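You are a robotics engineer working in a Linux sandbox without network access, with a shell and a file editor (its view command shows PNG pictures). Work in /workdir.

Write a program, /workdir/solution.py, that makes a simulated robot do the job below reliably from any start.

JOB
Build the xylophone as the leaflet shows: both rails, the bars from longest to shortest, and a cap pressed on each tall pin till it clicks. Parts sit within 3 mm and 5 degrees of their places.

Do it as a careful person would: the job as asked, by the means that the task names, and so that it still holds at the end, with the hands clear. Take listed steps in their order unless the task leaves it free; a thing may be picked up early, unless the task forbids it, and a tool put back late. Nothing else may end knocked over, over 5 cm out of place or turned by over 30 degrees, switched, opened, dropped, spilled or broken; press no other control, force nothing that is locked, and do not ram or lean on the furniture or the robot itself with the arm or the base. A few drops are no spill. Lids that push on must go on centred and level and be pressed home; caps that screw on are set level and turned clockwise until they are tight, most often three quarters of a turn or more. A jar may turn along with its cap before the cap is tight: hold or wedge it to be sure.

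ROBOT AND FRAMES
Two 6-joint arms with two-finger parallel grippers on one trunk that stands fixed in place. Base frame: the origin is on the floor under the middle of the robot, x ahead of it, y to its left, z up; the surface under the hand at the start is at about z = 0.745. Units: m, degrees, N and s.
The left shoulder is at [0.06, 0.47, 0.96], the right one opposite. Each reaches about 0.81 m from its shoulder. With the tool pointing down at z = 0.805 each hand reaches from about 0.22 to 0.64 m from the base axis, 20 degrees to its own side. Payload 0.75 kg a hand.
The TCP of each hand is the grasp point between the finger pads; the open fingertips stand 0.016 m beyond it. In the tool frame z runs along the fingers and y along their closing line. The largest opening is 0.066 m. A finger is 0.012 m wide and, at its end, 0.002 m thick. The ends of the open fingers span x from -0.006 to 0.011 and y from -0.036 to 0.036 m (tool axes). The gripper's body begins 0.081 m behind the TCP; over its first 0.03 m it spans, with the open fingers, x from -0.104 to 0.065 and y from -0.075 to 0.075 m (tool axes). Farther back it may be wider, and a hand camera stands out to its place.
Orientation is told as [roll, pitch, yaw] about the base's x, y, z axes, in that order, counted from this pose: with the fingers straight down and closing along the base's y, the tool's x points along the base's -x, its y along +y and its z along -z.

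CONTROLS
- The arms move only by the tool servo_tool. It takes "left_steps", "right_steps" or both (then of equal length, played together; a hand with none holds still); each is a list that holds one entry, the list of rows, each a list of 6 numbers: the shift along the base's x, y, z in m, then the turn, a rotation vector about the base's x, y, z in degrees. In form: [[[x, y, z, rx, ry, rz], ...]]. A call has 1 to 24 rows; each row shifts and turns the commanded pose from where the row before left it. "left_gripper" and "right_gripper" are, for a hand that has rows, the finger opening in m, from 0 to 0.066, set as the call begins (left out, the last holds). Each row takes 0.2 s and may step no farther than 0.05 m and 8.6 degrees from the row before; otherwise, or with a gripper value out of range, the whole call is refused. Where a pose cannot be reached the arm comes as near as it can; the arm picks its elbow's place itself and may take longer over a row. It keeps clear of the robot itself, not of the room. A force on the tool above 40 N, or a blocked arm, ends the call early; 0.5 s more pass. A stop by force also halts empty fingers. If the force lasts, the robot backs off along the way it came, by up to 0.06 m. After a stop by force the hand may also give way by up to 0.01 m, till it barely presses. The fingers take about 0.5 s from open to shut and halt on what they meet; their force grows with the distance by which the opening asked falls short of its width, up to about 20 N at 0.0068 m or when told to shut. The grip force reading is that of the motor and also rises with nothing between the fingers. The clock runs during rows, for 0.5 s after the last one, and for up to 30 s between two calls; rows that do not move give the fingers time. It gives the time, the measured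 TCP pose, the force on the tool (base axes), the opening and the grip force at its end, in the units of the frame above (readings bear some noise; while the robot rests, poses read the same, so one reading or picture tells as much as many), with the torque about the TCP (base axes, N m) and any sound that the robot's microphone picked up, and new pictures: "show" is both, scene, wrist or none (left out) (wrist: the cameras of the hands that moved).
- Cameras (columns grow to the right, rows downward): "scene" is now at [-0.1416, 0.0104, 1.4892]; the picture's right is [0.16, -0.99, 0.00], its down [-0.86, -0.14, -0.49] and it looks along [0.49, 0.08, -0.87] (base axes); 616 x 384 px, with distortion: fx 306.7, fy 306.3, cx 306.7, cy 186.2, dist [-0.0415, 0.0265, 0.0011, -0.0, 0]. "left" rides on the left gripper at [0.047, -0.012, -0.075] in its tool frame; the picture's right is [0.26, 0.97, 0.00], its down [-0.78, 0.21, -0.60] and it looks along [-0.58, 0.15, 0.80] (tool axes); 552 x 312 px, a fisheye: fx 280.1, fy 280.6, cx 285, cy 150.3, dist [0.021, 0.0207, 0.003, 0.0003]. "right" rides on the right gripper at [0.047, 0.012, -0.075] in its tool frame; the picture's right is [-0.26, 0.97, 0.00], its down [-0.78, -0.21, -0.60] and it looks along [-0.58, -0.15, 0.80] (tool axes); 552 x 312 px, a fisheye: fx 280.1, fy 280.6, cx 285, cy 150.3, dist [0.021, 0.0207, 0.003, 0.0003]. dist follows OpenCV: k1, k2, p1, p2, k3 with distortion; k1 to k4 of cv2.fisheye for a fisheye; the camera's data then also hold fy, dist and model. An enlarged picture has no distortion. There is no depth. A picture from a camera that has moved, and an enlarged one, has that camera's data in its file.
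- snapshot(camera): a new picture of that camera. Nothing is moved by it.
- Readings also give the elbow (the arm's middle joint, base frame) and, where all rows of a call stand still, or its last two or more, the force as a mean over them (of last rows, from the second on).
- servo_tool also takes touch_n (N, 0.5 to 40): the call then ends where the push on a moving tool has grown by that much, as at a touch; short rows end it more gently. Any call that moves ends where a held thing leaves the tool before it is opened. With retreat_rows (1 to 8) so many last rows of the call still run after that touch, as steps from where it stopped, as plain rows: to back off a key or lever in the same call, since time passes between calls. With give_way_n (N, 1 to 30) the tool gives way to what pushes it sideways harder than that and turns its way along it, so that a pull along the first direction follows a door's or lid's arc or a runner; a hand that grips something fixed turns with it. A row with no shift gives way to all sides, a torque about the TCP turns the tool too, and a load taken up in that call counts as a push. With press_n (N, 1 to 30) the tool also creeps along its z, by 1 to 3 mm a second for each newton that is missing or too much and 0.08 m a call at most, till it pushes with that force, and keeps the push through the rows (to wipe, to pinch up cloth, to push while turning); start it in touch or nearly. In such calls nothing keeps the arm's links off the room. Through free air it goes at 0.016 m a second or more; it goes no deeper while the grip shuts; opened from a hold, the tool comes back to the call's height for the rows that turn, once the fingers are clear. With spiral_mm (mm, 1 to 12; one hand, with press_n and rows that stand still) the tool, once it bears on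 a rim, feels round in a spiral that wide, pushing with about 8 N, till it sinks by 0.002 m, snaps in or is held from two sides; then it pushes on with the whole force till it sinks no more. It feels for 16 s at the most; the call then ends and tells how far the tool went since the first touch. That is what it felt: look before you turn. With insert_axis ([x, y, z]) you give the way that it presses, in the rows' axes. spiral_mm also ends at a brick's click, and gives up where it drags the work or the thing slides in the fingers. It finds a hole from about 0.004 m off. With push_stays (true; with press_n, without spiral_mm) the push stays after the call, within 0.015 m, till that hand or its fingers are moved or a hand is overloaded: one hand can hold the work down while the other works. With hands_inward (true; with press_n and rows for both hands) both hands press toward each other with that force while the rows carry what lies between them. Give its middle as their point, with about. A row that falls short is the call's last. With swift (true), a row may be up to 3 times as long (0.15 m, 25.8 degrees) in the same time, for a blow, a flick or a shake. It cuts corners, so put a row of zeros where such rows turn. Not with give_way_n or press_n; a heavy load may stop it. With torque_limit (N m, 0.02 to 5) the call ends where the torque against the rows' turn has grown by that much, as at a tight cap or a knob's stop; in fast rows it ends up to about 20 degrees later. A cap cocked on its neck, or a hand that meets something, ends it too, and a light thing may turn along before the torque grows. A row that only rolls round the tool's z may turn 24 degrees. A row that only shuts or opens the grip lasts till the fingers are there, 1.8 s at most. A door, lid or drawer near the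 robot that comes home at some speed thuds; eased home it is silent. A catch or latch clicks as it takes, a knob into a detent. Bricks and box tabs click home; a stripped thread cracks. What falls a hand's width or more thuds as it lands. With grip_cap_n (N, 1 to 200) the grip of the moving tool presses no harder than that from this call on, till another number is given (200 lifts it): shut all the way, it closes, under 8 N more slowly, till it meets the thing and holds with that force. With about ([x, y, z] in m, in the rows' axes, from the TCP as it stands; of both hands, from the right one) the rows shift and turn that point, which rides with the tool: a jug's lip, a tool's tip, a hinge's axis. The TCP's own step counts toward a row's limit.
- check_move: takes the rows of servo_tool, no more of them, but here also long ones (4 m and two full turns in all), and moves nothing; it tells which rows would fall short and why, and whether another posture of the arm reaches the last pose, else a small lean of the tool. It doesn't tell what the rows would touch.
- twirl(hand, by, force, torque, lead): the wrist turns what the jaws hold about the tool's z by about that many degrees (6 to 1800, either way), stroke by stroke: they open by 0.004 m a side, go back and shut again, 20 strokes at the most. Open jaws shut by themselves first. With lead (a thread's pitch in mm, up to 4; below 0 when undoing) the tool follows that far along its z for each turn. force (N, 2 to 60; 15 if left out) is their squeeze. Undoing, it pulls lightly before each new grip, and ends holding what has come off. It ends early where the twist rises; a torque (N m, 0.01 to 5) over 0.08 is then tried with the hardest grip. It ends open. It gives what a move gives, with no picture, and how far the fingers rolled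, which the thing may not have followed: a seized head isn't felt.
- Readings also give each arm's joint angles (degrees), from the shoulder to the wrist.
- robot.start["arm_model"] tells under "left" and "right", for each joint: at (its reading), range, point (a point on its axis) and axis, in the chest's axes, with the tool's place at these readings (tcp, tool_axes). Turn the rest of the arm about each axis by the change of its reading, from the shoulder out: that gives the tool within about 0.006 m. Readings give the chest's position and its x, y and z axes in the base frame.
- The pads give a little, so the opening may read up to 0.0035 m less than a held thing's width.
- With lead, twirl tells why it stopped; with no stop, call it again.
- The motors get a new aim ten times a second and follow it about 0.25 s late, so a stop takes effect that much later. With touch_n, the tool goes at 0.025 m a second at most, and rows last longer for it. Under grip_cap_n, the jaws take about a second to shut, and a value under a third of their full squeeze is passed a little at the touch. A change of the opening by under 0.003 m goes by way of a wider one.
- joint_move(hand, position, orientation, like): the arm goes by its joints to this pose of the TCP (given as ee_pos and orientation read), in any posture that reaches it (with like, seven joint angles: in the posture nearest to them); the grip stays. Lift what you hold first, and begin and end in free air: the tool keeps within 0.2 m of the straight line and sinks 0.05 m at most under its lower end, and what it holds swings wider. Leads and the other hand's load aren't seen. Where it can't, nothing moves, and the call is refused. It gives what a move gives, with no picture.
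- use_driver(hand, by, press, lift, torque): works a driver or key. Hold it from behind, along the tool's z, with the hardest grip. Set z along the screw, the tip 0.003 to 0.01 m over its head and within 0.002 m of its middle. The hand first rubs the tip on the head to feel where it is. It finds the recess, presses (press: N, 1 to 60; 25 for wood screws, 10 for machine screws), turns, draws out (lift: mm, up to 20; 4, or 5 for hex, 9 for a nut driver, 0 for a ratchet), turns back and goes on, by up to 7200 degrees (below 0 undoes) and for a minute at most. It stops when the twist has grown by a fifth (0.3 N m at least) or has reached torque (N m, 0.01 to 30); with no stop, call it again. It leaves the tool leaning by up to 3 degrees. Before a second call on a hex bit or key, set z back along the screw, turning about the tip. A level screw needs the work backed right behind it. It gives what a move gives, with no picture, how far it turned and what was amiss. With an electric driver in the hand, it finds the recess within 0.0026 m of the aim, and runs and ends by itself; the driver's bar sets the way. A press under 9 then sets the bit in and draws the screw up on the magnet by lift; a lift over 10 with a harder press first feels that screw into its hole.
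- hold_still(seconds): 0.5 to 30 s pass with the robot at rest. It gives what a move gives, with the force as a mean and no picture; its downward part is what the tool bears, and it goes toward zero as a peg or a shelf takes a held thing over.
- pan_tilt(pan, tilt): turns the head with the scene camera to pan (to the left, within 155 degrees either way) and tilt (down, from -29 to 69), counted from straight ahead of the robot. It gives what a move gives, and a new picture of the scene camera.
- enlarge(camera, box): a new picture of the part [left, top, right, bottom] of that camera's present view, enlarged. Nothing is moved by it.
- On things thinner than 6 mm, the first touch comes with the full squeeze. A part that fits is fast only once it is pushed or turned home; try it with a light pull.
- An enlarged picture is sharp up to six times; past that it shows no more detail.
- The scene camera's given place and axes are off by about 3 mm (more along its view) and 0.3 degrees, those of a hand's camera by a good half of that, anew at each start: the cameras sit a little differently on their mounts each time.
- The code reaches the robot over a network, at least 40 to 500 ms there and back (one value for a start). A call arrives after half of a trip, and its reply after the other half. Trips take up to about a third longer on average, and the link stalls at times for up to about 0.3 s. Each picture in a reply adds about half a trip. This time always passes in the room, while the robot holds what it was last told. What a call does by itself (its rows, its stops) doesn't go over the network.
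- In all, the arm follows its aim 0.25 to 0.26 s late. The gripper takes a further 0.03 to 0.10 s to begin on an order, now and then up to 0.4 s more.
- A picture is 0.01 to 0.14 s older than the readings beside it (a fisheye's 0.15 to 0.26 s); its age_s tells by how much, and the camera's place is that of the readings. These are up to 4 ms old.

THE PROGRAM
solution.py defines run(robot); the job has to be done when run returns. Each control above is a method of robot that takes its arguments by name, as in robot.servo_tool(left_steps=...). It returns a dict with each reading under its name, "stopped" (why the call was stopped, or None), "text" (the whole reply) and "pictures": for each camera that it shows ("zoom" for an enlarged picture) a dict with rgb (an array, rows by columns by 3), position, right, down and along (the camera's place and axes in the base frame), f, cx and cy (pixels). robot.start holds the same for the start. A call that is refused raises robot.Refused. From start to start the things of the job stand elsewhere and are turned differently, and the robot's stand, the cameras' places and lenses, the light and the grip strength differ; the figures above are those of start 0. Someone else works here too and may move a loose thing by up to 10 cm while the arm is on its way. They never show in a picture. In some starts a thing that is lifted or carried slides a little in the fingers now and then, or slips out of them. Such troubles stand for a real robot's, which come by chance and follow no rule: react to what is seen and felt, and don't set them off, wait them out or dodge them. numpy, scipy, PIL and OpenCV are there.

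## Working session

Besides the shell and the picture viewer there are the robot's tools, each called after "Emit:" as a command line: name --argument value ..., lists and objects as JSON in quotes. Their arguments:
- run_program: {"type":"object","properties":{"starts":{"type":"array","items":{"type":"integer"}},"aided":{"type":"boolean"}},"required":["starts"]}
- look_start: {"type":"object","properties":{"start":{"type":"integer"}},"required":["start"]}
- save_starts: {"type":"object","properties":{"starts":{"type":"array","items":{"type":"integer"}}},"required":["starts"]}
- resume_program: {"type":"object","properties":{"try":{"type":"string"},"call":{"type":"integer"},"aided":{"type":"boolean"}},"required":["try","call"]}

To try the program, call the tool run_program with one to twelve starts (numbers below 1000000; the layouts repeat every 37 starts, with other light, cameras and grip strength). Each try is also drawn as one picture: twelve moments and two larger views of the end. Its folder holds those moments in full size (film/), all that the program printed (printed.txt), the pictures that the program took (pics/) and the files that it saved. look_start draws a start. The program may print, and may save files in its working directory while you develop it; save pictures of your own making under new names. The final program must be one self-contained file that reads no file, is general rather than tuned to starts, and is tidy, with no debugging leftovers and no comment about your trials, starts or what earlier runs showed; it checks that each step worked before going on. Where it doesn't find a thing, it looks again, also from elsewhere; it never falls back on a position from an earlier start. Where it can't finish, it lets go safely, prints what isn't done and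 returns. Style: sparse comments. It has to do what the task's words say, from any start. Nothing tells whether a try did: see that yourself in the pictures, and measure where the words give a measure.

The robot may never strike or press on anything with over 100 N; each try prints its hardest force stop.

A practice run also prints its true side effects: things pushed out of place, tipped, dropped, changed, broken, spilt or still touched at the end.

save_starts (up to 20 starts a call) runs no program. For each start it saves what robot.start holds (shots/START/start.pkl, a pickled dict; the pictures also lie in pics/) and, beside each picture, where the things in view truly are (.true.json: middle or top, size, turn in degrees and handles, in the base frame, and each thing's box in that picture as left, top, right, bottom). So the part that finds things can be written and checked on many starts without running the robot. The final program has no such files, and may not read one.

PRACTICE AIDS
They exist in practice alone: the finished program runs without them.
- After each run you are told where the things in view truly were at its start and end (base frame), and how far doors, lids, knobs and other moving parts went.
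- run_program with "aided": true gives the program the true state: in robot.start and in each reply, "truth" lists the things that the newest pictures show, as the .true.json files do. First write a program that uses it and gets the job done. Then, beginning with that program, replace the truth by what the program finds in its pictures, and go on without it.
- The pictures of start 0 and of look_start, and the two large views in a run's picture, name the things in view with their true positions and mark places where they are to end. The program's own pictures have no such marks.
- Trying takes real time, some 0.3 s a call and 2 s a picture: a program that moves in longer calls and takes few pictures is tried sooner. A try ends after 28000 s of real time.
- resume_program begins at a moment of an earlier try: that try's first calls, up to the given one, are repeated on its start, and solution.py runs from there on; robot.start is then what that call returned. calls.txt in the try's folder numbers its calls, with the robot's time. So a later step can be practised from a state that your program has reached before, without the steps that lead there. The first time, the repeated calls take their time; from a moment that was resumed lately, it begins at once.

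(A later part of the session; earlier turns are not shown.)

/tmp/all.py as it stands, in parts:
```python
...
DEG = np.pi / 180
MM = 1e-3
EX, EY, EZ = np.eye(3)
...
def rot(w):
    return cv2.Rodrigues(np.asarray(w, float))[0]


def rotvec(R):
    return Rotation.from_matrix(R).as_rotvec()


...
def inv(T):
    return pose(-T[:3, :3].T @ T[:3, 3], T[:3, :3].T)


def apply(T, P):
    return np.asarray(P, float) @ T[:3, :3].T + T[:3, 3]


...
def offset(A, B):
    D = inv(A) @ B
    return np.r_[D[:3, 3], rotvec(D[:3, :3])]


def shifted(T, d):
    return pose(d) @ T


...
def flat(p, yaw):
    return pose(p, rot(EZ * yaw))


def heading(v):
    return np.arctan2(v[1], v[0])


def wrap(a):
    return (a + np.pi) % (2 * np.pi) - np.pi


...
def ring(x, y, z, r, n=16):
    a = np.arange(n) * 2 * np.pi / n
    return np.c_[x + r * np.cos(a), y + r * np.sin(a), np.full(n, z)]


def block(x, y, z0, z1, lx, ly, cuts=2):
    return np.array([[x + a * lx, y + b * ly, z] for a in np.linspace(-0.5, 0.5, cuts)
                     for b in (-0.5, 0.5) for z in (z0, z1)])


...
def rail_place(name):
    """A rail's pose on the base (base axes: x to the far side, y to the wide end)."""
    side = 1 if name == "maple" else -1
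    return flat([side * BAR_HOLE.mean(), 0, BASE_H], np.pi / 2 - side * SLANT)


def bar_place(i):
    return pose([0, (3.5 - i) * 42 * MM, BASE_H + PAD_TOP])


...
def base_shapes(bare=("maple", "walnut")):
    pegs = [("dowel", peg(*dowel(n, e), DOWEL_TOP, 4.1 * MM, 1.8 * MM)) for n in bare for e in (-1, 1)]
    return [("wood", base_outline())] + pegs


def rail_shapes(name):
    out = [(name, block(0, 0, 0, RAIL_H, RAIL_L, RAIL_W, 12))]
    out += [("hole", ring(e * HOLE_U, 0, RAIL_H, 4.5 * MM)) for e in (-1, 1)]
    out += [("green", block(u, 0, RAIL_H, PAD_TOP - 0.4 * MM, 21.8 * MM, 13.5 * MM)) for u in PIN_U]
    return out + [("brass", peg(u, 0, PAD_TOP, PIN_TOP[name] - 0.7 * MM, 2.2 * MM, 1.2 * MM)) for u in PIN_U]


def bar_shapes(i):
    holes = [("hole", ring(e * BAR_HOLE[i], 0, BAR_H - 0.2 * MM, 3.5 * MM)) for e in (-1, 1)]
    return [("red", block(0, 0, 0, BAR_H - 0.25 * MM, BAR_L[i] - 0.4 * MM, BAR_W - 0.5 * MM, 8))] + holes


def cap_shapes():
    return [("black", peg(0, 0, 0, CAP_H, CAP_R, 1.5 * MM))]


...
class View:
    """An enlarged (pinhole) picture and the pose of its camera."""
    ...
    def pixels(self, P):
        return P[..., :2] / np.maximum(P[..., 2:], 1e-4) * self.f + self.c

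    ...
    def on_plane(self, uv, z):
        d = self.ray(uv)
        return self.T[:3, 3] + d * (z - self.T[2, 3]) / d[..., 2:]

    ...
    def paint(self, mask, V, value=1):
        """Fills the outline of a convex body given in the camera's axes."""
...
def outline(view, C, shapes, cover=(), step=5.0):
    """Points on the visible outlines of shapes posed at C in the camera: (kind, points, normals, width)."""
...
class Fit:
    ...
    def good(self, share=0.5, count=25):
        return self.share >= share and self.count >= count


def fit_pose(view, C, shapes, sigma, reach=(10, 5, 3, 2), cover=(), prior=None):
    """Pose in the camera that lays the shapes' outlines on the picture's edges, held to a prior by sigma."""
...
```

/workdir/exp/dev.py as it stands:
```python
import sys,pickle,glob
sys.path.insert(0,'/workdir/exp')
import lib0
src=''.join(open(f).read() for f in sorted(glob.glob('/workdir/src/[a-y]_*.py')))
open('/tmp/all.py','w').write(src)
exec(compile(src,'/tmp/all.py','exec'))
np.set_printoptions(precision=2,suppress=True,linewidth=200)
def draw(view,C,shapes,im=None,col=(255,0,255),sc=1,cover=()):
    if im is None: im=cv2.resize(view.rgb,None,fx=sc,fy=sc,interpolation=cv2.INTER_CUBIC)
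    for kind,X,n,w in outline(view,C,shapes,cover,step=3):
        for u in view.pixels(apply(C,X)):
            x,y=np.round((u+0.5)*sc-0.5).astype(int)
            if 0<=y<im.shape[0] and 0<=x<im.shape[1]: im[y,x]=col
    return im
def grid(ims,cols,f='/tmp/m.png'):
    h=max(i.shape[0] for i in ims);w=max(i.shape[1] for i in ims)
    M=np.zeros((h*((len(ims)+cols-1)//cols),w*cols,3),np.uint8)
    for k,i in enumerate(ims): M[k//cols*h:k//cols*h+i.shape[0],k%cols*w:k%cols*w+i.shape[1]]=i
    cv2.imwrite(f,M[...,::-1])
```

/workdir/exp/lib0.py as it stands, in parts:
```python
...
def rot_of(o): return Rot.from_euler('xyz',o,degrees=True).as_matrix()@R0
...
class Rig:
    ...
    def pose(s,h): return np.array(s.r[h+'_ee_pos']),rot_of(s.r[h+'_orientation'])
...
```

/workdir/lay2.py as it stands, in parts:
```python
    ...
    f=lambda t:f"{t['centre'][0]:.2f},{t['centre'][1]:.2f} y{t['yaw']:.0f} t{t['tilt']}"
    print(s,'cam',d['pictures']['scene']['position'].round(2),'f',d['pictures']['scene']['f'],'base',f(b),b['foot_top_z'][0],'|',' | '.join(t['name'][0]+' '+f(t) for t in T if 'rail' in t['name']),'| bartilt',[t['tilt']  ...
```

View /tmp/m.png

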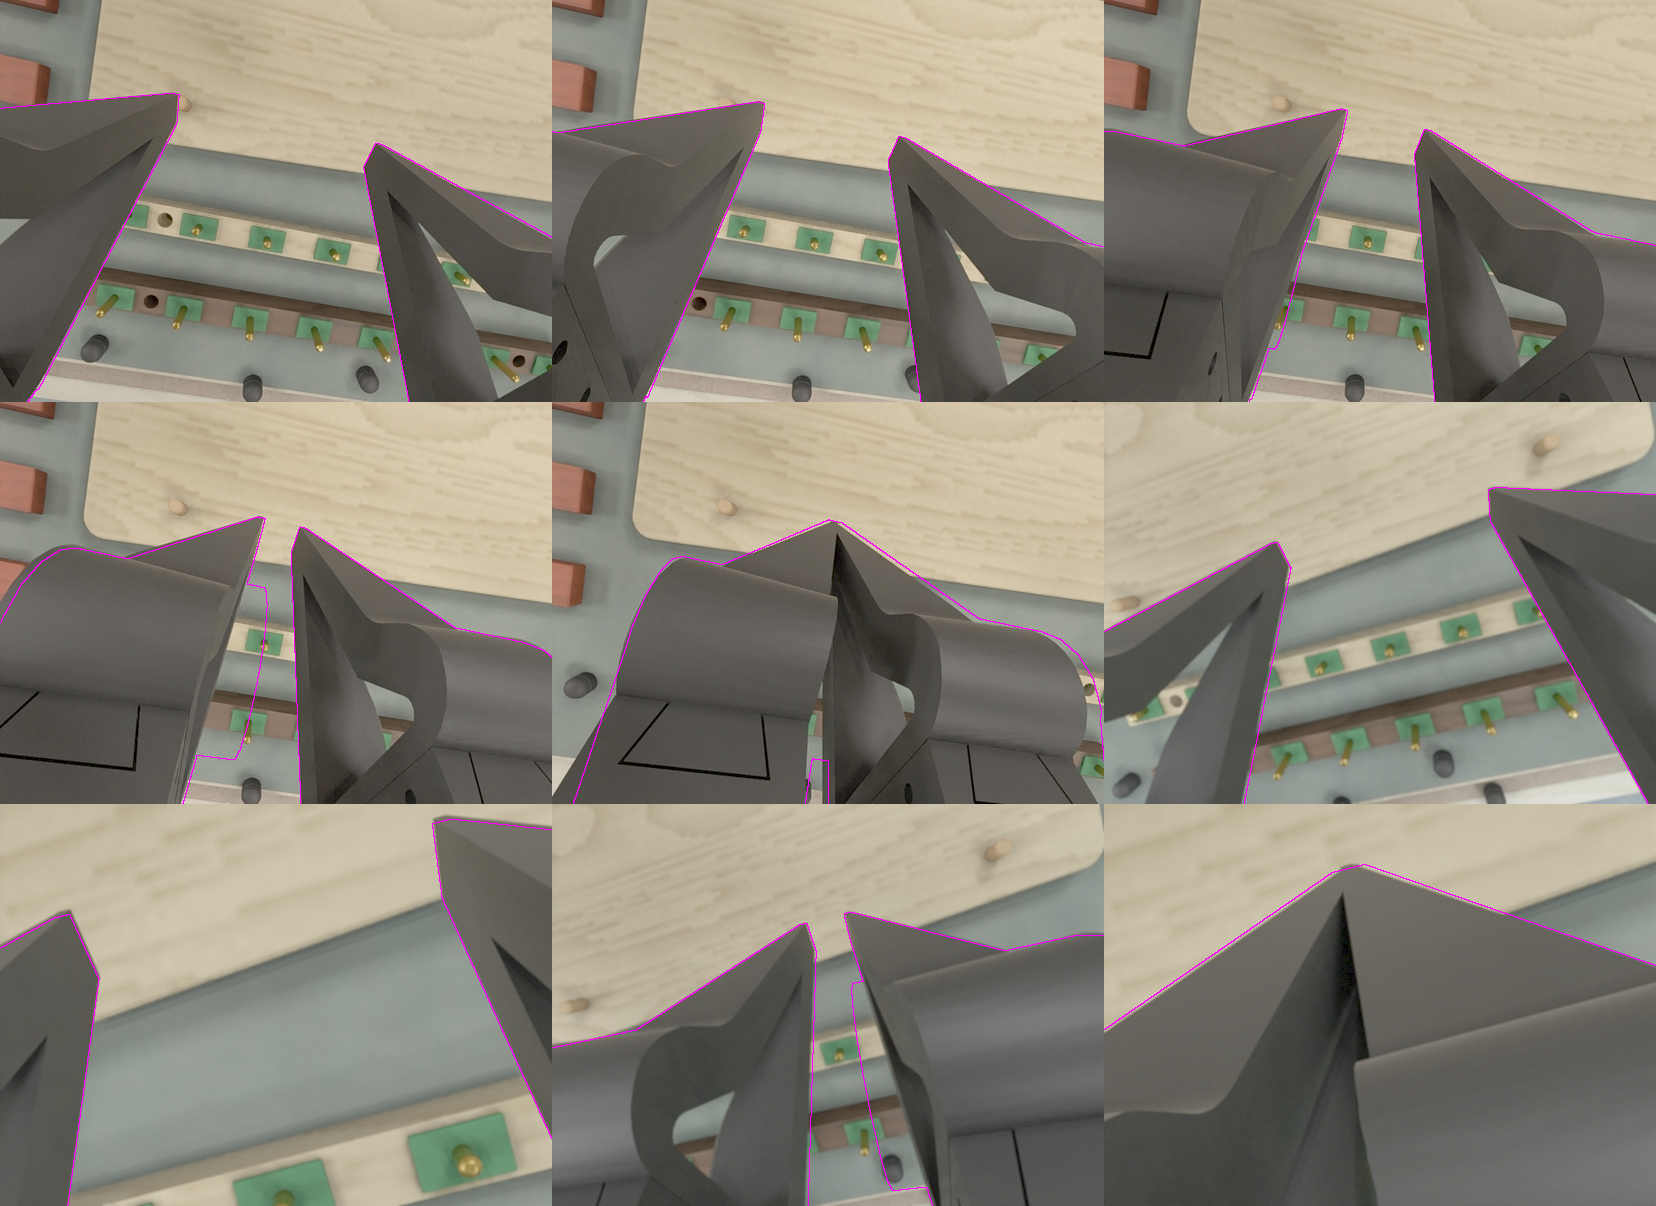

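```bash
cd /workdir
cat > src/d_arm.py <<'E'


# ---------------------------------------------------------------- the arms

BEND = np.arctan2(0.06, 0.3)
UPPER, FORE, HAND = np.hypot(0.06, 0.3), 0.3, 0.1997
LOW = np.array([-100, -60, 21, -160, 18, -171]) * DEG
HIGH = np.array([100, 68, 160, 160, 121, 171]) * DEG
SPARE = np.array([2, 2, 5, 3, 3, 2]) * DEG
BAND = np.array([0.24, 0.68, 0.46, 0.08, 0.08, 0.34]) * DEG
STIFF = np.array([100, 265, 227, 35, 40, 15.0])
PAD = np.array([3.7, 0, 11]) * MM
LENSES = {"wide": [40, 0, 512, 250], "middle": [90, 20, 462, 200], "close": [170, 50, 382, 170]}


def chain(q):
    """Joint axes, points on them and the tool pose, all from the shoulder."""
    A = rot(EZ * q[0]) @ rot(EY * (q[1] + BEND))
    B = A @ rot(EY * (q[2] - BEND))
    C = B @ rot(EZ * q[3])
    R = C @ rot(EY * q[4]) @ rot(EZ * q[5])
    elbow = UPPER * A[:, 2]
    wrist = elbow + FORE * B[:, 2]
    return (np.array([EZ, A[:, 1], A[:, 1], B[:, 2], C[:, 1], R[:, 2]]),
            np.array([0 * EZ, 0 * EZ, elbow, wrist, wrist, wrist]), pose(wrist + HAND * R[:, 2], R))


def forward(q):
    return chain(q)[2]


def inverse(T):
    w = T[:3, 3] - HAND * T[:3, 2]
    c = (w @ w - UPPER ** 2 - FORE ** 2) / (2 * UPPER * FORE)
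    e = np.arccos(min(max(c, -1), 1))
    slope = np.arctan2(np.hypot(w[0], w[1]), w[2]) - np.arctan2(FORE * np.sin(e), UPPER + FORE * np.cos(e))
    M = (rot(EZ * heading(w)) @ rot(EY * (slope + e))).T @ T[:3, :3]
    return np.array([heading(w), slope - BEND, e + BEND, np.arctan2(M[1, 2], M[0, 2]),
                     np.arccos(min(max(M[2, 2], -1), 1)), np.arctan2(M[2, 1], -M[2, 0])])


def lead_pose(q, lead):
    """The pose to command so that the soft joints come to rest at q."""
    axes, points, T = chain(q)
    upper, fore = points[2] / UPPER, axes[3]
    links = [0 * EZ, 0.9 * upper + 0.5 * fore + 0.1 * axes[5], 0.65 * fore + 0.2 * axes[5],
             0.7 * axes[5], 0.3 * axes[5], 0 * EZ]
    return forward(q + lead + (axes * np.cross(links, EZ)).sum(1) * DEG)


def finger_shapes(gap):
    blade = [(x, y, 15.8) for x in (-1.2, 8.5) for y in (-0.1, 2)]
    blade += [(21.7, 5.1, -45.4), (21.7, 26.3, -45.4), (-25.8, 6.7, -52.4), (-25.8, 22, -52.4)]
    knuckle = [(17.7 + 10.4 * np.cos(a), y, -50.8 + 10.4 * np.sin(a)) for a in np.arange(16) * np.pi / 8 for y in (5.3, 25)]
    root = [(x, y, z) for x, z in ((25, -58), (10, -43), (-25, -52), (8, -80), (-25, -80)) for y in (6, 26)]
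    return [("black", (np.array(V) * MM + EY * gap / 2) * [1, side, 1]) for V in (blade, knuckle, root) for side in (1, -1)]


def finger_points(gap):
    t = np.array([0, 0.05, 0.1, 0.15, 0.2, 0.27, 0.35, 0.45, 0.6, 0.8, 1])[:, None, None]
    out = []
    for _, V in finger_shapes(gap)[:2]:
        tip, root = V[[2, 3, 0, 1]], V[4:]
        tip, root = (np.vstack([W, (W[:2] + W[2:]) / 2]) for W in (tip, root))
        out.append((tip + t * (root - tip)).reshape(-1, 3))
    return np.vstack(out)


def lattice(*spans):
    axes = [np.linspace(a, b, int((b - a) / 14) + 2) for a, b in spans]
    return np.stack(np.meshgrid(*axes), -1).reshape(-1, 3) * MM


BODY = np.vstack([lattice((-24, 24), (-75, 75), (-95, -81)), lattice((28, 64), (-22, 22), (-92, -74)),
                  lattice((-102, -62), (-22, 22), (-108, -96)), lattice((-110, -100), (-22, 22), (-130, -114)),
                  lattice((-45, 35), (-40, 40), (-150, -140)), lattice((-35, 35), (-45, 45), (-215, -205))])


class Arm:
    """One arm. Poses are true ones: the readings are corrected by what its camera has seen."""

    def __init__(self, robot, name):
        self.robot, self.name = robot, name
        self.side = 1 if name == "left" else -1
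        start = robot.start
        self.shoulder = np.array(start["chest position"]) + start["arm_model"][name]["point"][1]
        self.error = np.zeros(9)
        self.doubt = np.diag(np.r_[[1.3 * DEG] * 6, [4 * MM] * 3] ** 2)
        self.lead = np.zeros(6)
        self.read(start)
        self.told_eye = inv(pose(self.shoulder) @ forward(self.q)) @ View(start["pictures"][name]).told
        self.eye = self.told_eye
        self.sounds = ""
        self.part = self.held = None

    def read(self, reply):
        R = Rotation.from_euler("xyz", reply[self.name + "_orientation"], degrees=True).as_matrix() * [-1, 1, -1]
        self.q = inverse(pose(reply[self.name + "_ee_pos"] - self.shoulder, R))
        self.gap, self.force = reply[self.name + "_grip_width"], np.array(reply[self.name + "_wrist_force"])

    def tool(self, q=None):
        return pose(self.shoulder + self.error[6:]) @ forward((self.q if q is None else q) + self.error[:6])

    def joints(self, T):
        return inverse(shifted(T, -self.shoulder - self.error[6:])) - self.error[:6]

    def reaches(self, T, spare=1.0):
        q = self.joints(T)
        return bool(np.all((q > LOW + spare * SPARE) & (q < HIGH - spare * SPARE)))

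    def send(self, rows, **options):
        reply = self.robot.servo_tool(**{self.name + "_steps": [[[float(v) for v in row] for row in rows]]}, **options)
        self.read(reply)
        self.sounds += " ".join(line for line in reply["text"].splitlines() if "click" in line)
        return not reply["stopped"] and "out of reach" not in reply["text"]

    def drive(self, waypoints, gap=None, loaded=False, load=0.0):
        """Plays joint waypoints, each joint led by its friction; load adds to the last lead."""
        waypoints = [np.clip(q, LOW - DEG, HIGH + DEG / 2) for q in waypoints]
        options = {} if gap is None else {self.name + "_gripper": float(gap)}
        while waypoints:
            start, turn, lead, rows = self.q, self.q, self.lead, []
            last = lead_pose(start, lead)
            while waypoints and len(rows) < 20:
                q = waypoints.pop(0)
                going = np.abs(q - turn) > 0.025 * DEG
                lead = np.where(going, BAND * np.sign(q - turn), np.clip(lead, -BAND, BAND))
                turn = np.where(going, q, turn)
                lead = lead + (0 if waypoints else load)
                T = lead_pose(q, lead)
                row = np.r_[T[:3, 3] - last[:3, 3], rotvec(T[:3, :3] @ last[:3, :3].T) / DEG]
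                n = int(max(np.linalg.norm(row[:3]) / 0.049, np.linalg.norm(row[3:]) / 8.5)) + 1
                rows, last = rows + [row / n] * n, T
            done = self.send(rows[:24], **options)
            lag = lead + q - self.q
            moved = (np.abs(self.q - start) > 0.2 * DEG) & (np.abs(q - start) > 0.2 * DEG)
            self.lead = lag if loaded else np.clip(np.where(moved, lead, lag), -BAND, BAND)
            if not done or len(rows) > 24:
                self.lead = np.clip(self.lead, -BAND, BAND)
                return False
        return True

    def line(self, T, step=0.015, **options):
        here = self.tool()
        w = rotvec(T[:3, :3] @ here[:3, :3].T)
        n = int(max(np.linalg.norm(T[:3, 3] - here[:3, 3]) / step, np.linalg.norm(w) / (4 * DEG))) + 1
        path = [pose(here[:3, 3] + t * (T[:3, 3] - here[:3, 3]), rot(t * w) @ here[:3, :3]) for t in np.arange(1, n + 1) / n]
        return self.drive([self.joints(P) for P in path], **options)

    def miss(self, T, marks):
        """How far the marks (points in the tool's axes) are from where they would be at T."""
        return np.linalg.norm((apply(self.tool(), marks) - apply(T, marks)) * [1, 1, 0.5], axis=-1).max()

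    def settle(self, T, marks=PAD, within=0.6 * MM, tries=5):
        for _ in range(tries):
            if self.miss(T, marks) < within:
                break
            self.line(T)
        return self.miss(T, marks)

    def grip(self, gap):
        self.drive([self.q] * 3, gap=gap)

    def picture(self, lens="middle"):
        view = View(self.robot.enlarge(camera=self.name, box=LENSES[lens])["pictures"]["zoom"])
        self.place_view(view)
        for _, V in finger_shapes(self.gap):
            view.paint(view.hidden, apply(inv(view.T) @ view.tool, V))
        view.hidden = cv2.dilate(view.hidden, np.ones((7, 7), np.uint8))
        return view

    def place_view(self, view):
        if not hasattr(view, "q"):
            view.zoom = pose(R=view.told[:3, :3].T @ (forward(self.q) @ self.told_eye)[:3, :3])
            view.q = self.q
        view.tool = self.tool(view.q)
        view.T = view.tool @ self.eye @ inv(view.zoom)

    def learn(self, view, fit, T, sigma):
        """Updates the joints' errors from a thing known to lie at T within sigma."""
        for _ in range(2):
            axes, points, _ = chain(view.q + self.error[:6])
            seen = view.T @ fit.C
            arms = seen[:3, 3] - self.shoulder - points
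            J = np.block([[np.cross(axes, arms).T, np.eye(3)], [axes.T, np.zeros((3, 3))]])
            J = np.kron(np.eye(2), seen[:3, :3].T) @ J
            noise = np.linalg.inv(fit.info + np.eye(6)) + np.diag(np.square(sigma) + np.r_[[MM] * 3, [0.3 * DEG] * 3] ** 2)
            miss = offset(seen, T)
            S = np.linalg.inv(J @ self.doubt @ J.T + noise)
            if miss @ S @ miss > 30:
                return
            gain = self.doubt @ J.T @ S
            self.error = self.error + gain @ miss
            self.doubt = self.doubt - gain @ J @ self.doubt + np.diag(np.r_[[0.03 * DEG] * 6, [0.2 * MM] * 3] ** 2)
            return self.place_view(view)
E
python - <<'E'
exec(open('/workdir/exp/dev.py').read())
from lib0 import rot_of
L=pickle.load(open('runs/012_start0/log.pkl','rb'))
for k,(t,r) in enumerate(L):
    if t=='g' and 'hand' in r: h=r['hand']
    if t=='g': last=r
    if t in('fw','fn'):
        v=View(r['pictures']['zoom']); T=pose(last[h+'_ee_pos'],rot_of(last[h+'_orientation'])); E=inv(T)@v.told; print(h,t,v.f,v.c,E[:3,3]*1000,np.round(E[:3,2],3),np.round(E[:3,0],3))
d=pickle.load(open('shots/0/start.pkl','rb'))
for h in('left','right'):
    E=inv(pose(d[h+'_ee_pos'],rot_of(d[h+'_orientation'])))@View(d['pictures'][h]).told; print(E[:3,3]*1000,np.round(E[:3,2],3),np.round(E[:3,0],3))
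E
```

```text
left fw 311.4 [275.8 335.1] [ 47.89 -12.46 -76.75] [-0.58  0.15  0.8 ] [ 0.26  0.97 -0.  ]
left fn 784.5 [253.2 391.6] [ 47.89 -12.46 -76.75] [-0.58  0.15  0.8 ] [ 0.26  0.97 -0.  ]
left fw 311.4 [275.8 335.1] [ 47.88 -12.37 -76.44] [-0.58  0.15  0.8 ] [ 0.26  0.97 -0.  ]
left fn 784.5 [253.2 391.6] [ 47.88 -12.37 -76.44] [-0.58  0.15  0.8 ] [ 0.26  0.97 -0.  ]
left fw 311.4 [275.8 335.1] [ 47.85 -12.55 -76.78] [-0.58  0.15  0.8 ] [ 0.26  0.97 -0.  ]
left fn 784.5 [253.2 391.6] [ 47.85 -12.55 -76.78] [-0.58  0.15  0.8 ] [ 0.26  0.97 -0.  ]
left fw 311.4 [275.8 335.1] [ 47.87 -12.51 -76.75] [-0.58  0.15  0.8 ] [ 0.26  0.97 -0.  ]
left fn 784.5 [253.2 391.6] [ 47.87 -12.51 -76.75] [-0.58  0.15  0.8 ] [ 0.26  0.97 -0.  ]
left fw 311.4 [275.8 335.1] [ 47.62 -12.73 -77.01] [-0.58  0.15  0.8 ] [ 0.26  0.97 -0.  ]
left fn 784.5 [253.2 391.6] [ 47.62 -12.73 -77.01] [-0.58  0.15  0.8 ] [ 0.26  0.97 -0.  ]
right fw 311.4 [275.8 335.1] [ 47.2   12.51 -75.34] [-0.58 -0.15  0.8 ] [-0.26  0.97 -0.  ]
right fn 784.5 [253.2 391.6] [ 47.2   12.51 -75.34] [-0.58 -0.15  0.8 ] [-0.26  0.97 -0.  ]
right fw 311.4 [275.8 335.1] [ 47.55  12.68 -75.83] [-0.58 -0.15  0.8 ] [-0.26  0.97 -0.  ]
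right fn 784.5 [253.2 391.6] [ 47.55  12.68 -75.83] [-0.58 -0.15  0.8 ] [-0.26  0.97 -0.  ]
right fw 311.4 [275.8 335.1] [ 46.96  12.65 -75.93] [-0.58 -0.15  0.8 ] [-0.26  0.97 -0.  ]
right fn 784.5 [253.2 391.6] [ 46.96  12.65 -75.93] [-0.58 -0.15  0.8 ] [-0.26  0.97 -0.  ]
right fw 311.4 [275.8 335.1] [ 47.14  12.41 -75.76] [-0.58 -0.15  0.8 ] [-0.26  0.97 -0.  ]
right fn 784.5 [253.2 391.6] [ 47.14  12.41 -75.76] [-0.58 -0.15  0.8 ] [-0.26  0.97 -0.  ]
right fw 311.4 [275.8 335.1] [ 47.16  12.59 -75.67] [-0.58 -0.15  0.8 ] [-0.26  0.97 -0.  ]
right fn 784.5 [253.2 391.6] [ 47.16  12.59 -75.67] [-0.58 -0.15  0.8 ] [-0.26  0.97 -0.  ]
[ 47.15 -12.29 -76.66] [-0.58  0.15  0.8 ] [0.25 0.97 0.  ]
[ 47.42  12.39 -75.74] [-0.57 -0.16  0.8 ] [-0.26  0.97  0.  ]
```

```bash
cd /workdir && python - <<'E'
s=open('src/d_arm.py').read()
a=s.index('    def picture(')
s=s[:a]+'''    def picture(self, lens="middle"):
        if self.swung:
            self.drive([self.q])
        view = View(self.robot.enlarge(camera=self.name, box=LENSES[lens])["pictures"]["zoom"])
        view.q, view.T = self.q, self.tool() @ self.eye
        for _, V in finger_shapes(self.gap):
            view.paint(view.hidden, apply(inv(self.eye), V))
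        view.hidden = cv2.dilate(view.hidden, np.ones((7, 7), np.uint8))
        return view

    def find_fingers(self, view):
        """Corrects the camera's place on the hand from the fingers' outline."""
        hidden, view.hidden = view.hidden, np.zeros_like(view.hidden)
        shapes = finger_shapes(self.gap)
        fit = fit_pose(view, inv(self.eye), shapes[:2], [3 * MM] * 3 + [0.1 * DEG] * 3, (16, 10, 6, 4, 3, 2),
                       cover=[apply(inv(self.eye), V) for _, V in shapes[2:4]])
        view.hidden = hidden
        if fit.good(0.45):
            self.eye = inv(fit.C)
        return fit

    def learn(self, view, fit, T, sigma):
        """Updates the joints' errors from a thing that is known to lie at T within sigma."""
        axes, points, _ = chain(view.q + self.error[:6])
        seen = view.T @ fit.C
        levers = seen[:3, 3] - self.shoulder - points
        J = np.block([[np.cross(axes, levers).T, np.eye(3)], [axes.T, np.zeros((3, 3))]])
        J = np.kron(np.eye(2), seen[:3, :3].T) @ J
        noise = np.linalg.inv(fit.info + np.eye(6)) + np.diag(np.square(sigma) + np.r_[[0.7 * MM] * 3, [0.25 * DEG] * 3] ** 2)
        miss = offset(seen, T)
        S = np.linalg.inv(J @ self.doubt @ J.T + noise)
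        if miss @ S @ miss > 35:
            return False
        gain = self.doubt @ J.T @ S
        self.error = self.error + gain @ miss
        self.doubt = self.doubt - gain @ J @ self.doubt + np.diag(np.r_[[0.03 * DEG] * 6, [0.2 * MM] * 3] ** 2)
        view.T = self.tool(view.q) @ self.eye
        return True
'''
s=s.replace('''        self.told_eye = inv(pose(self.shoulder) @ forward(self.q)) @ View(start["pictures"][name]).told
        self.eye = self.told_eye
''','''        self.eye = inv(self.tool()) @ View(start["pictures"][name]).told
        self.swung = False
''')
s=s.replace('''            done = self.send(rows[:24], **options)
''','''            done = self.send(rows[:24], **options)
            self.swung = np.abs(rows[-1] / [MM, MM, MM, 0.3, 0.3, 0.3]).max() > 8
''')
open('src/d_arm.py','w').write(s)
E
cat > src/e_world.py <<'E'


# ---------------------------------------------------------------- the table and what is on it

TABLE, MAT = 0.745, 0.756
CELL, CORNER, CELLS = 2 * MM, np.array([-0.1, -0.9]), (550, 900)
DOWN = np.diag([-1.0, 1.0, -1.0])
HALF_TURN = pose(R=rot(EZ * np.pi))


class Part:
    """A piece of the kit: T is where it lies, on is its pose on the base once it is fitted."""

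    def __init__(self, kind, name, shapes, size, seat=None):
        self.kind, self.name, self.shapes, self.size, self.seat = kind, name, shapes, np.array(size), seat
        self.T = self.on = None
        cuts = np.linspace(-0.5, 0.5, int(size[0] / 0.02) + 2) * size[0]
        self.solids = [block((a + b) / 2, 0, 0, size[2], b - a, size[1]) for a, b in zip(cuts, cuts[1:])]
        if kind in ("base", "cap"):
            self.solids = [V for _, V in shapes]
        self.solids += [V[::4] for colour, V in shapes if colour == "brass"]
        self.points = np.vstack(self.solids)

    def tilt(self):
        return np.arccos(np.clip(self.T[2, 2], -1, 1))

    def middle(self):
        return apply(self.T, EZ * self.size[2] / 2)


def new_cap():
    return Part("cap", "a cap", cap_shapes(), (2 * CAP_R, 2 * CAP_R, CAP_H))


def cells(P):
    return np.clip(np.round((P[..., :2] - CORNER) / CELL).astype(int), 0, np.array(CELLS) - 1)


def raise_to(z, V):
    at = cells(V)
    low, high = at.min(0), at.max(0) + 1
    patch = z[low[0]:high[0], low[1]:high[1]]
    mask = cv2.fillConvexPoly(np.zeros(patch.shape, np.uint8), cv2.convexHull((at - low)[:, ::-1].astype(np.int32)), 1)
    np.maximum(patch, mask * V[:, 2].max(), out=patch, casting="unsafe")


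def bare_floor():
    """Heights of the table and of the robot's own deck and feet."""
    z = np.full(CELLS, TABLE, np.float32)
    raise_to(z, block(0, 0, 0.83, 0.832, 0.37, 1.7))
    for y in (-0.47, 0.47):
        raise_to(z, ring(0.06, y, 0.93, 0.1))
    return z


class Ground:
    """A map of heights that tells how far points are above everything near them."""

    def __init__(self, floor, parts):
        self.z = floor.copy()
        for part in parts:
            for V in part.solids:
                raise_to(self.z, apply(part.T, V))
        self.grown = {}

    def height(self, P, near):
        k = int(round(near / CELL))
        if k not in self.grown:
            self.grown[k] = cv2.dilate(self.z, cv2.getStructuringElement(cv2.MORPH_ELLIPSE, (2 * k + 1, 2 * k + 1)))
        at = cells(P)
        return self.grown[k][at[..., 0], at[..., 1]]

    def room(self, P, near):
        return float((P[..., 2] - self.height(P, near)).min())


def lean_rotation(azimuth, lean):
    """The tool with its camera toward azimuth and its fingers leaning that way."""
    return rot(EZ * (azimuth + np.pi)) @ rot(EY * lean) @ DOWN


def sweep(arm, goal, pull):
    """Poses from the hand's to goal, round the shoulder, turning the way that the wrist allows."""
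    ends = []
    for T in (arm.tool(), goal):
        w = T[:3, 3] - HAND * T[:3, 2] - arm.shoulder
        M = T[:3, :3] @ DOWN
        twist = np.arctan2(M[1, 0] - M[0, 1], M[0, 0] + M[1, 1])
        roll = arm.joints(T)[5]
        ends.append(np.r_[np.hypot(w[0], w[1]), heading(w), wrap(twist - heading(w) + roll) - roll, T[2, 3],
                          rotvec(rot(-EZ * twist) @ M)])
    a, b = ends
    d = b - a
    n = int(max(np.hypot(d[0], 0.6 * d[1]) / 0.012, abs(d[3]) / 0.012, (abs(d[1] + d[2]) + np.linalg.norm(d[4:])) / (3 * DEG))) + 1
    out = []
    for t in np.linspace(0, 1, n + 1):
        radius, bearing, spin, z, *tilt = a + t * d
        R = rot(EZ * (bearing + spin)) @ rot(tilt) @ DOWN
        radius -= pull * np.sin(np.pi * t)
        p = arm.shoulder + radius * np.array([np.cos(bearing), np.sin(bearing), 0]) + HAND * R[:, 2]
        out.append(pose([p[0], p[1], z], R))
    return out


def route(arm, goal, ground):
    """Joint waypoints to goal: up as far as needed, across and down. None if there is no clear way."""
    points = np.vstack([BODY, finger_points(arm.gap)] + ([apply(arm.held, arm.part.points)] if arm.part else []))
    margin = 0.016 if arm.part else 0.022
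    best = None
    for pull in (0, 0.04, -0.05, 0.09, -0.1, 0.15):
        across = sweep(arm, goal, pull)
        need = np.array([margin - ground.room(apply(T, points), 0.012) for T in across])
        z = np.array([T[2, 3] for T in across])
        rise = np.maximum(z, np.maximum.accumulate((z + need)[::-1])[::-1]) - z
        fall = np.maximum(z, np.maximum.accumulate(z + need)) - z
        lift = np.maximum(np.minimum(rise, fall), 0)
        lift = np.max([np.maximum(lift[k] - 0.006 * np.abs(np.arange(len(z)) - k).clip(3) + 0.018, 0) * (lift[k] > 0)
                       for k in range(len(z))], 0)
        path = [shifted(across[0], EZ * h) for h in np.arange(0, lift[0], 0.006)]
        path += [shifted(T, EZ * h) for T, h in zip(across, lift)]
        path += [shifted(goal, EZ * h) for h in np.arange(0, lift[-1], 0.006)[::-1]]
        qs = np.array([arm.joints(T) for T in path])
        low, high = np.minimum(LOW - DEG, qs[[0, -1]].min(0) - DEG), np.maximum(HIGH + DEG, qs[[0, -1]].max(0) + DEG)
        cost = lift.max() + 0.2 * abs(pull)
        if np.all((qs > low) & (qs < high)) and np.abs(np.diff(qs, axis=0)).max() < 20 * DEG and (best is None or cost < best[0]):
            best = (cost, qs)
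            if cost < 0.07:
                break
    if best is None:
        return None
    qs, pace = best[1], 2.4 if arm.part else 3.0
    last = len(qs) - 1
    marks = np.unique(np.clip(np.r_[np.arange(1, last - 1.5, pace), last - 1.5, last - 0.4, last], 0, last))
    return [qs[int(m)] + (m - int(m)) * (qs[min(int(m) + 1, last)] - qs[int(m)]) for m in marks]
E
cat > exp/job0.py <<'E'


import pickle, time
LOG=[]; T0=time.time()
def say(*a):
    LOG.append(' '.join(np.array2string(x,precision=2,suppress_small=True,max_line_width=250) if isinstance(x,np.ndarray) else ('%.2f'%x if isinstance(x,float) else str(x)) for x in a))
U=np.r_[[1000]*3,[1/DEG]*3]
PICS=[]
def draw(view,items,tag):
    im=view.rgb.copy()
    for C,shapes,cover,col in items:
        for kind,X,n,w in outline(view,C,shapes,cover,step=4):
            u=np.round(view.pixels(apply(C,X))).astype(int); im[u[:,1],u[:,0]]=col
    cv2.putText(im,tag,(3,12),0,0.45,(255,255,0),1); PICS.append(tag); cv2.imwrite('d%03d.jpg'%len(PICS),im[...,::-1],[1,92]); say('  pic',len(PICS),tag)

class Job:
    def __init__(s,robot):
        s.robot=robot; s.arms=[Arm(robot,'left'),Arm(robot,'right')]
        s.base=Part('base','base',base_shapes(),(0.147,0.36,BASE_H))
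        s.rails=[Part('rail',n,rail_shapes(n),(RAIL_L,RAIL_W,PAD_TOP),rail_place(n)) for n in('maple','walnut')]
        s.bars=[Part('bar','bar%d'%i,bar_shapes(i),(BAR_L[i],BAR_W,BAR_H),bar_place(i)) for i in range(8)]
        s.caps=[]; s.floor=bare_floor()
        raise_to(s.floor,block(0.48,-0.05,MAT,MAT,0.37,0.8))
    def parts(s): return [p for p in [s.base]+s.rails+s.bars+s.caps if p.T is not None]
    def ground(s,*skip): return Ground(s.floor,[p for p in s.parts() if p not in skip and all(a.part is not p for a in s.arms)])
    def travel(s,arm,T,gap=None):
        way=route(arm,T,s.ground()); assert way,'no route'
        ok=arm.drive(way,gap=gap); say('travel',arm.name,len(way),ok,offset(arm.tool(),T)*U); return ok
    def park(s,arm): s.travel(arm,pose([0.22,0.52*arm.side,1.10],DOWN))
    def survey(s):
        r=s.robot.pan_tilt(pan=0,tilt=50); names=['longest','second','third','fourth','fifth','sixth','seventh','shortest']
        tr=r['truth']; tr=tr['things'] if isinstance(tr,dict) else tr
        for t in tr:
            n=t['name']; T=flat([*t['centre'][:2],t['foot_top_z'][0]],t['yaw']*DEG)
            if 'base' in n: s.base.T=T@flat([0,0,0],np.pi/2)
            elif 'rail' in n: s.rails['walnut' in n].T=T
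            elif 'bar' in n: s.bars[names.index(n.split()[0])].T=T
            elif 'cap' in n and t['tilt']<5: c=new_cap(); c.T=T; s.caps.append(c)
        raise_to(s.floor,block(s.base.T[0,3]+0.2,0,1.05,1.05,0.14,0.45))
    def scene_shapes(s,frame,skip=()):
        out=[]
        for p in s.parts():
            if p in skip or any(a.part is p for a in s.arms): continue
            out+=moved(inv(frame)@p.T,s.shapes_of(p))
        return out
    def shapes_of(s,p):
        if p is s.base: return base_shapes([r.name for r in s.rails if r.on is None])
        return p.shapes
    def orient(s,arm,view,coarse=False):
        F=pose(view.on_plane([view.w/2,view.h*.4],MAT)); shapes=s.scene_shapes(F); C=inv(view.T)@F
        if coarse: C=aim(view,C,shapes,12*DEG,np.array([0,-2.5,2.5])*DEG)
        fit=fit_pose(view,C,shapes,[0.01]*3+[0.06]*3,(14,10,7,5,3,2) if coarse else (10,6,3,2))
        e=offset(view.T@fit.C,F)*U; ok=fit.good(0.5,60) and arm.learn(view,fit,F,[1.2*MM,1.2*MM,.3*MM,.1*DEG,.1*DEG,.4*DEG])
        say('orient',fit.share,fit.count,e,ok,arm.error[:6]/DEG,arm.error[6:]*1000); return fit,shapes
    def calibrate(s,arm):
        b=s.base.T[:3,3]
        for k,(x,y,z,az,ln) in enumerate([(.45,.08,.9,0,30),(.47,.14,.88,-100,25),(.43,.1,.88,70,20)]):
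            s.travel(arm,pose([x,y*arm.side,z],lean_rotation(az*DEG*arm.side,ln*DEG)),gap=0.05)
            view=arm.picture()
            if k==0:
                e0=arm.eye; f=arm.find_fingers(view); say('fingers',f.share,f.count,(arm.eye[:3,3]-e0[:3,3])*1000); view.T=arm.tool()@arm.eye
            fit,shapes=s.orient(arm,view,k<2); draw(view,[(fit.C,shapes,(),(255,0,255)),(inv(arm.eye),finger_shapes(arm.gap),(),(0,255,255))],'cal')
    def sight(s,arm,part,lens='middle'):
        view=arm.picture(lens); s.orient(arm,view)
        sg=[5*MM]*3+[3*DEG,3*DEG,5*DEG] if part.kind!='cap' else [5*MM,5*MM,3*MM]+[1*DEG]*3
        fit=fit_pose(view,inv(view.T)@part.T,part.shapes,sg,(12,7,4,2,2)); T=view.T@fit.C
        say('sight',part.name,fit.share,fit.count,fit.rms,offset(part.T,T)*U); draw(view,[(fit.C,part.shapes,(),(255,0,255))],'sight '+part.name)
        return T
    def see_held(s,arm,view):
        p=arm.part; sg=[3*MM]*3+[4*DEG]*3 if p.kind!='cap' else [2*MM]*3+[3*DEG]*3
        G=pose(apply(inv(arm.held),PAD)); fit=fit_pose(view,inv(arm.eye)@arm.held@G,moved(inv(G),p.shapes),sg,(10,6,3,2,2)); H=arm.eye@fit.C@inv(G)
        say('held',fit.share,fit.count,fit.rms,offset(arm.held@G,H@G)*U,'gap',arm.gap*1000); arm.held=H; return (inv(arm.eye)@H,p.shapes,(),(0,255,255))
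    def assembly(s):
        out=base_shapes([r.name for r in s.rails if r.on is None]); tops=[]
        for p in s.rails+s.bars+s.caps:
            if p.on is not None: out+=moved(p.on,p.shapes)
            if p is s.bars[-1]:
                w=s.rails[1]
                if w.on is not None: out+=moved(w.on,[('brass',peg(u,0,PAD_TOP+BAR_H,PIN_TOP['walnut']-.7*MM,2.2*MM,1.2*MM)) for u in PIN_U])
        return out
    def see_base(s,arm,view):
        cover=[apply(inv(arm.eye)@arm.held,V) for _,V in arm.part.shapes] if arm.part else []
        F=pose(apply(inv(s.base.T),arm.tool()[:3,3])*[1,1,0]+EZ*.03); shapes=s.assembly()
        fit=fit_pose(view,inv(view.T)@s.base.T@F,moved(inv(F),shapes),[4*MM]*3+[1*DEG]*3,(8,5,3,2),cover); T=view.T@fit.C@inv(F)
        say('base',fit.share,fit.count,fit.rms,offset(s.base.T@F,T@F)*U,'sd',np.sqrt(np.diag(np.linalg.inv(fit.info+np.eye(6))))*U)
        return T,(inv(view.T)@T,shapes,cover,(255,0,255))
    def pick(s,arm,part,G,width):
        s.travel(arm,shifted(part.T@G,EZ*0.04),gap=width+0.016)
        T=s.sight(arm,part,'close' if part.kind=='cap' else 'middle')
        if part.kind=='cap': T=pose(T[:3,3],part.T[:3,:3])
        arm.line(shifted(T@G,EZ*0.018)); say('  settle',arm.settle(shifted(T@G,EZ*0.018),within=1*MM)*1000)
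        part.T=T; T=s.sight(arm,part,'close' if part.kind=='cap' else 'middle')
        if part.kind=='cap': T=pose(T[:3,3],part.T[:3,:3])
        arm.line(shifted(T@G,EZ*0.004),step=0.006); arm.line(T@G); say('  settle',arm.settle(T@G,within=.8*MM,tries=2)*1000,offset(arm.tool(),T@G)*U)
        arm.grip(0.0); arm.grip(0.0); say('grip',arm.gap*1000,offset(arm.tool(),T@G)*U)
        arm.part=part; arm.held=inv(arm.tool())@T
        arm.line(shifted(arm.tool(),EZ*0.02),step=0.007)
        view=arm.picture('close' if part.kind=='cap' else 'middle'); draw(view,[s.see_held(arm,view)],'held')
    def insert(s,arm,seat,rise,holes,width):
        part=arm.part
        s.travel(arm,shifted(s.base.T@seat,EZ*(rise+0.012))@inv(arm.held))
        for k in range(5):
            view=arm.picture('close' if part.kind=='cap' else 'middle'); a=s.see_held(arm,view); B,b=s.see_base(arm,view); draw(view,[b,a],'align')
            marks=apply(arm.held,holes); P=B@seat
            if part.kind=='cap':
                now=arm.tool()@arm.held; P=pose(P[:3,3],rot(np.cross(now[:3,2],P[:3,2]))@now[:3,:3])
            goal=lambda h:shifted(P,P[:3,2]*h)@inv(arm.held)
            e=arm.miss(goal(rise+0.003),marks); say('align',e*1000,offset(arm.tool()@arm.held,goal(rise+.003)@arm.held)*U)
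            if e<0.8*MM: break
            for j in range(5):
                arm.line(goal(rise+0.003)); e=arm.miss(goal(rise+0.003),marks); say('   fine',e*1000,offset(arm.tool()@arm.held,goal(rise+.003)@arm.held)*U)
                if e<0.5*MM: break
        for h in np.arange(rise,-0.002,-0.003):
            arm.line(goal(h)); d=offset(goal(h)@arm.held,arm.tool()@arm.held); say('   down',h*1000,d*U,arm.force,arm.sounds)
            if d[2]>2.5*MM: break
        view=arm.picture('close' if part.kind=='cap' else 'middle'); a=s.see_held(arm,view); B,b=s.see_base(arm,view); draw(view,[b,a],'down'); say('  seat err',offset(B@seat,arm.tool()@arm.held)*U)
        if part.kind=='cap':
            q=arm.q; axes,pts,T=chain(q)
            for F in(4,8,12,16,20,25):
                load=np.cross(axes,T[:3,3]-pts)@(-EZ*F)/STIFF
                arm.drive([arm.joints(goal(-0.001))]*2,loaded=True,load=load); say('   press',F,offset(P,arm.tool()@arm.held)*U,arm.force,arm.sounds)
                if arm.sounds: break
            view=arm.picture('close'); a=s.see_held(arm,view); B,b=s.see_base(arm,view); draw(view,[b,a],'pressed'); say('  seat err',offset(B@seat,arm.tool()@arm.held)*U)
            arm.drive([arm.q]*2); arm.sounds=''
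        arm.grip(width+0.005); arm.part=None
        arm.line(shifted(arm.tool(),EZ*0.03),step=0.008)
        view=arm.picture(); part.on=seat; B,b=s.see_base(arm,view)
        fit=fit_pose(view,inv(view.T)@B@seat,part.shapes,[2*MM]*3+[2*DEG]*3,(6,3,2)); draw(view,[b,(fit.C,part.shapes,(),(0,255,255))],'check'); say('check',fit.share,fit.count,offset(B@seat,view.T@fit.C)*U)
        part.T=s.base.T@seat
def grasp(at,azimuth,lean):
    R=lean_rotation(azimuth,lean); return pose(np.array(at)-R@PAD,R)
def run(robot):
    try: main(robot)
    finally: open('log.txt','w').write('\n'.join(LOG))
def main(robot):
    s=Job(robot); L,R=s.arms
    s.park(L); s.park(R); s.survey(); s.calibrate(L)
    for rail,u in zip(s.rails,(0.105,0.06)):
        s.pick(L,rail,grasp([-u,0,0.0095],0,32*DEG),RAIL_W)
        seat=rail.seat@HALF_TURN
        s.insert(L,seat,DOWEL_TOP-BASE_H,np.array([[e*HOLE_U,0,0] for e in(-1,1)]),RAIL_W)
    for i in(0,1):
        bar=s.bars[i]; d=1 if i else -1
        s.pick(L,bar,grasp([-0.03*d,0,0.009],0 if d>0 else np.pi,32*DEG),BAR_W)
        s.insert(L,bar.seat@(np.eye(4) if d>0 else HALF_TURN),0.02,np.array([[e*BAR_HOLE[i],0,0] for e in(-1,1)]),BAR_W)
    for i in(0,1):
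        cap=min([c for c in s.caps if c.on is None],key=lambda c:-c.T[0,3]-c.T[1,3]); cap.T=pose(cap.T[:3,3])
        s.pick(L,cap,grasp([0,0,0.009],-100*DEG,28*DEG),2*CAP_R)
        s.insert(L,pose(apply(rail_place('walnut'),[PIN_U[7-i],0,PAD_TOP+BAR_H]),None),0.008,np.zeros((1,3)),2*CAP_R)
    s.park(L)
E
cat src/[a-e]_*.py exp/job0.py > solution.py; python -c "
import pickle,sys
exec(open('solution.py').read())
class R: start=pickle.load(open('shots/0/start.pkl','rb'))
s=Job(R); a=s.arms[0]
import time;t=time.time();w=route(a,pose([0.45,0.08,0.8],lean_rotation(0,.5)),s.ground());print(time.time()-t,len(w));print(np.round([a.tool(q)[:3,3] for q in w],3)[::3])
print(rail_place('walnut').round(3), len(BODY))"
```

```text
0.05383896827697754 26
[[0.278 0.08  1.073]
 [0.278 0.086 1.037]
 [0.283 0.1   1.001]
 [0.299 0.116 0.966]
 [0.325 0.129 0.93 ]
 [0.361 0.134 0.895]
 [0.399 0.125 0.859]
 [0.433 0.102 0.824]
 [0.449 0.082 0.802]]
[[-0.049 -0.999  0.    -0.042]
 [ 0.999 -0.049  0.     0.   ]
 [ 0.     0.     1.     0.018]
 [ 0.     0.     0.     1.   ]] 520
```

Emit:
run_program --starts '[0]' --aided true

```text
start 0: the program crashed; ended at 64 s after 30 calls; force stops 0; side effects: xy back is still touched; picture: runs/013_start0/film.png
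truly, at the start (base frame, m): xylophone base middle [0.535, -0.02, 0.772], turned -90.0 degrees; walnut pin rail middle [0.365, -0.02, 0.776], turned -90.0 degrees; maple pin rail middle [0.418, -0.02, 0.771], turned -90.0 degrees; longest padauk bar middle [0.62, 0.287, 0.762], turned 65.0 degrees; second padauk bar middle [0.481, 0.276, 0.762], turned -90.0 degrees; third padauk bar middle [0.538, 0.273, 0.762], turned -90.0 degrees; fourth padauk bar middle [0.424, 0.269, 0.762], turned -90.0 degrees; fifth padauk bar middle [0.573, -0.36, 0.762], turned 79.0 degrees; sixth padauk bar middle [0.393, -0.408, 0.762], turned -12.0 degrees; seventh padauk bar middle [0.667, -0.332, 0.758], turned 122.0 degrees; shortest padauk bar middle [0.481, -0.294, 0.762], turned -90.0 degrees; pin cap middle [0.36, 0.184, 0.763], turned -157.0 degrees; pin cap middle [0.306, 0.03, 0.763], turned 110.0 degrees; pin cap middle [0.319, 0.14, 0.763], turned 66.0 degrees; pin cap middle [0.421, 0.389, 0.752], turned -180.0 degrees; pin cap middle [0.326, -0.05, 0.763], turned -55.0 degrees
truly, at the end (base frame, m): xylophone base middle [0.535, -0.02, 0.772], turned -90.0 degrees; walnut pin rail middle [0.365, -0.02, 0.776], turned -90.0 degrees; maple pin rail middle [0.415, -0.02, 0.789], turned -90.0 degrees; longest padauk bar middle [0.62, 0.287, 0.762], turned 65.0 degrees; second padauk bar middle [0.481, 0.276, 0.762], turned -90.0 degrees; third padauk bar middle [0.538, 0.273, 0.762], turned -90.0 degrees; fourth padauk bar middle [0.424, 0.269, 0.762], turned -90.0 degrees; fifth padauk bar middle [0.573, -0.36, 0.762], turned 79.0 degrees; sixth padauk bar middle [0.393, -0.408, 0.762], turned -11.0 degrees; seventh padauk bar middle [0.667, -0.332, 0.758], turned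 122.0 degrees; shortest padauk bar middle [0.481, -0.294, 0.762], turned -90.0 degrees; pin cap middle [0.36, 0.184, 0.763], turned -157.0 degrees; pin cap middle [0.306, 0.03, 0.763], turned 110.0 degrees; pin cap middle [0.319, 0.14, 0.763], turned 67.0 degrees; pin cap middle [0.421, 0.389, 0.752], turned -180.0 degrees; pin cap middle [0.326, -0.05, 0.763], turned -55.0 degrees
Traceback (most recent call last):
  File "solution.py", line 829, in run
    try: main(robot)
         ~~~~^^^^^^^
  File "solution.py", line 837, in main
    s.insert(L,seat,DOWEL_TOP-BASE_H,np.array([[e*HOLE_U,0,0] for e in(-1,1)]),RAIL_W)
    ~~~~~~~~^^^^^^^^^^^^^^^^^^^^^^^^^^^^^^^^^^^^^^^^^^^^^^^^^^^^^^^^^^^^^^^^^^^^^^^^^^
  File "solution.py", line 797, in insert
    s.travel(arm,shifted(s.base.T@seat,EZ*(rise+0.012))@inv(arm.held))
    ~~~~~~~~^^^^^^^^^^^^^^^^^^^^^^^^^^^^^^^^^^^^^^^^^^^^^^^^^^^^^^^^^^
  File "solution.py", line 723, in travel
    way=route(arm,T,s.ground()); assert way,'no route'
                                        ^^^
AssertionError: no route
```

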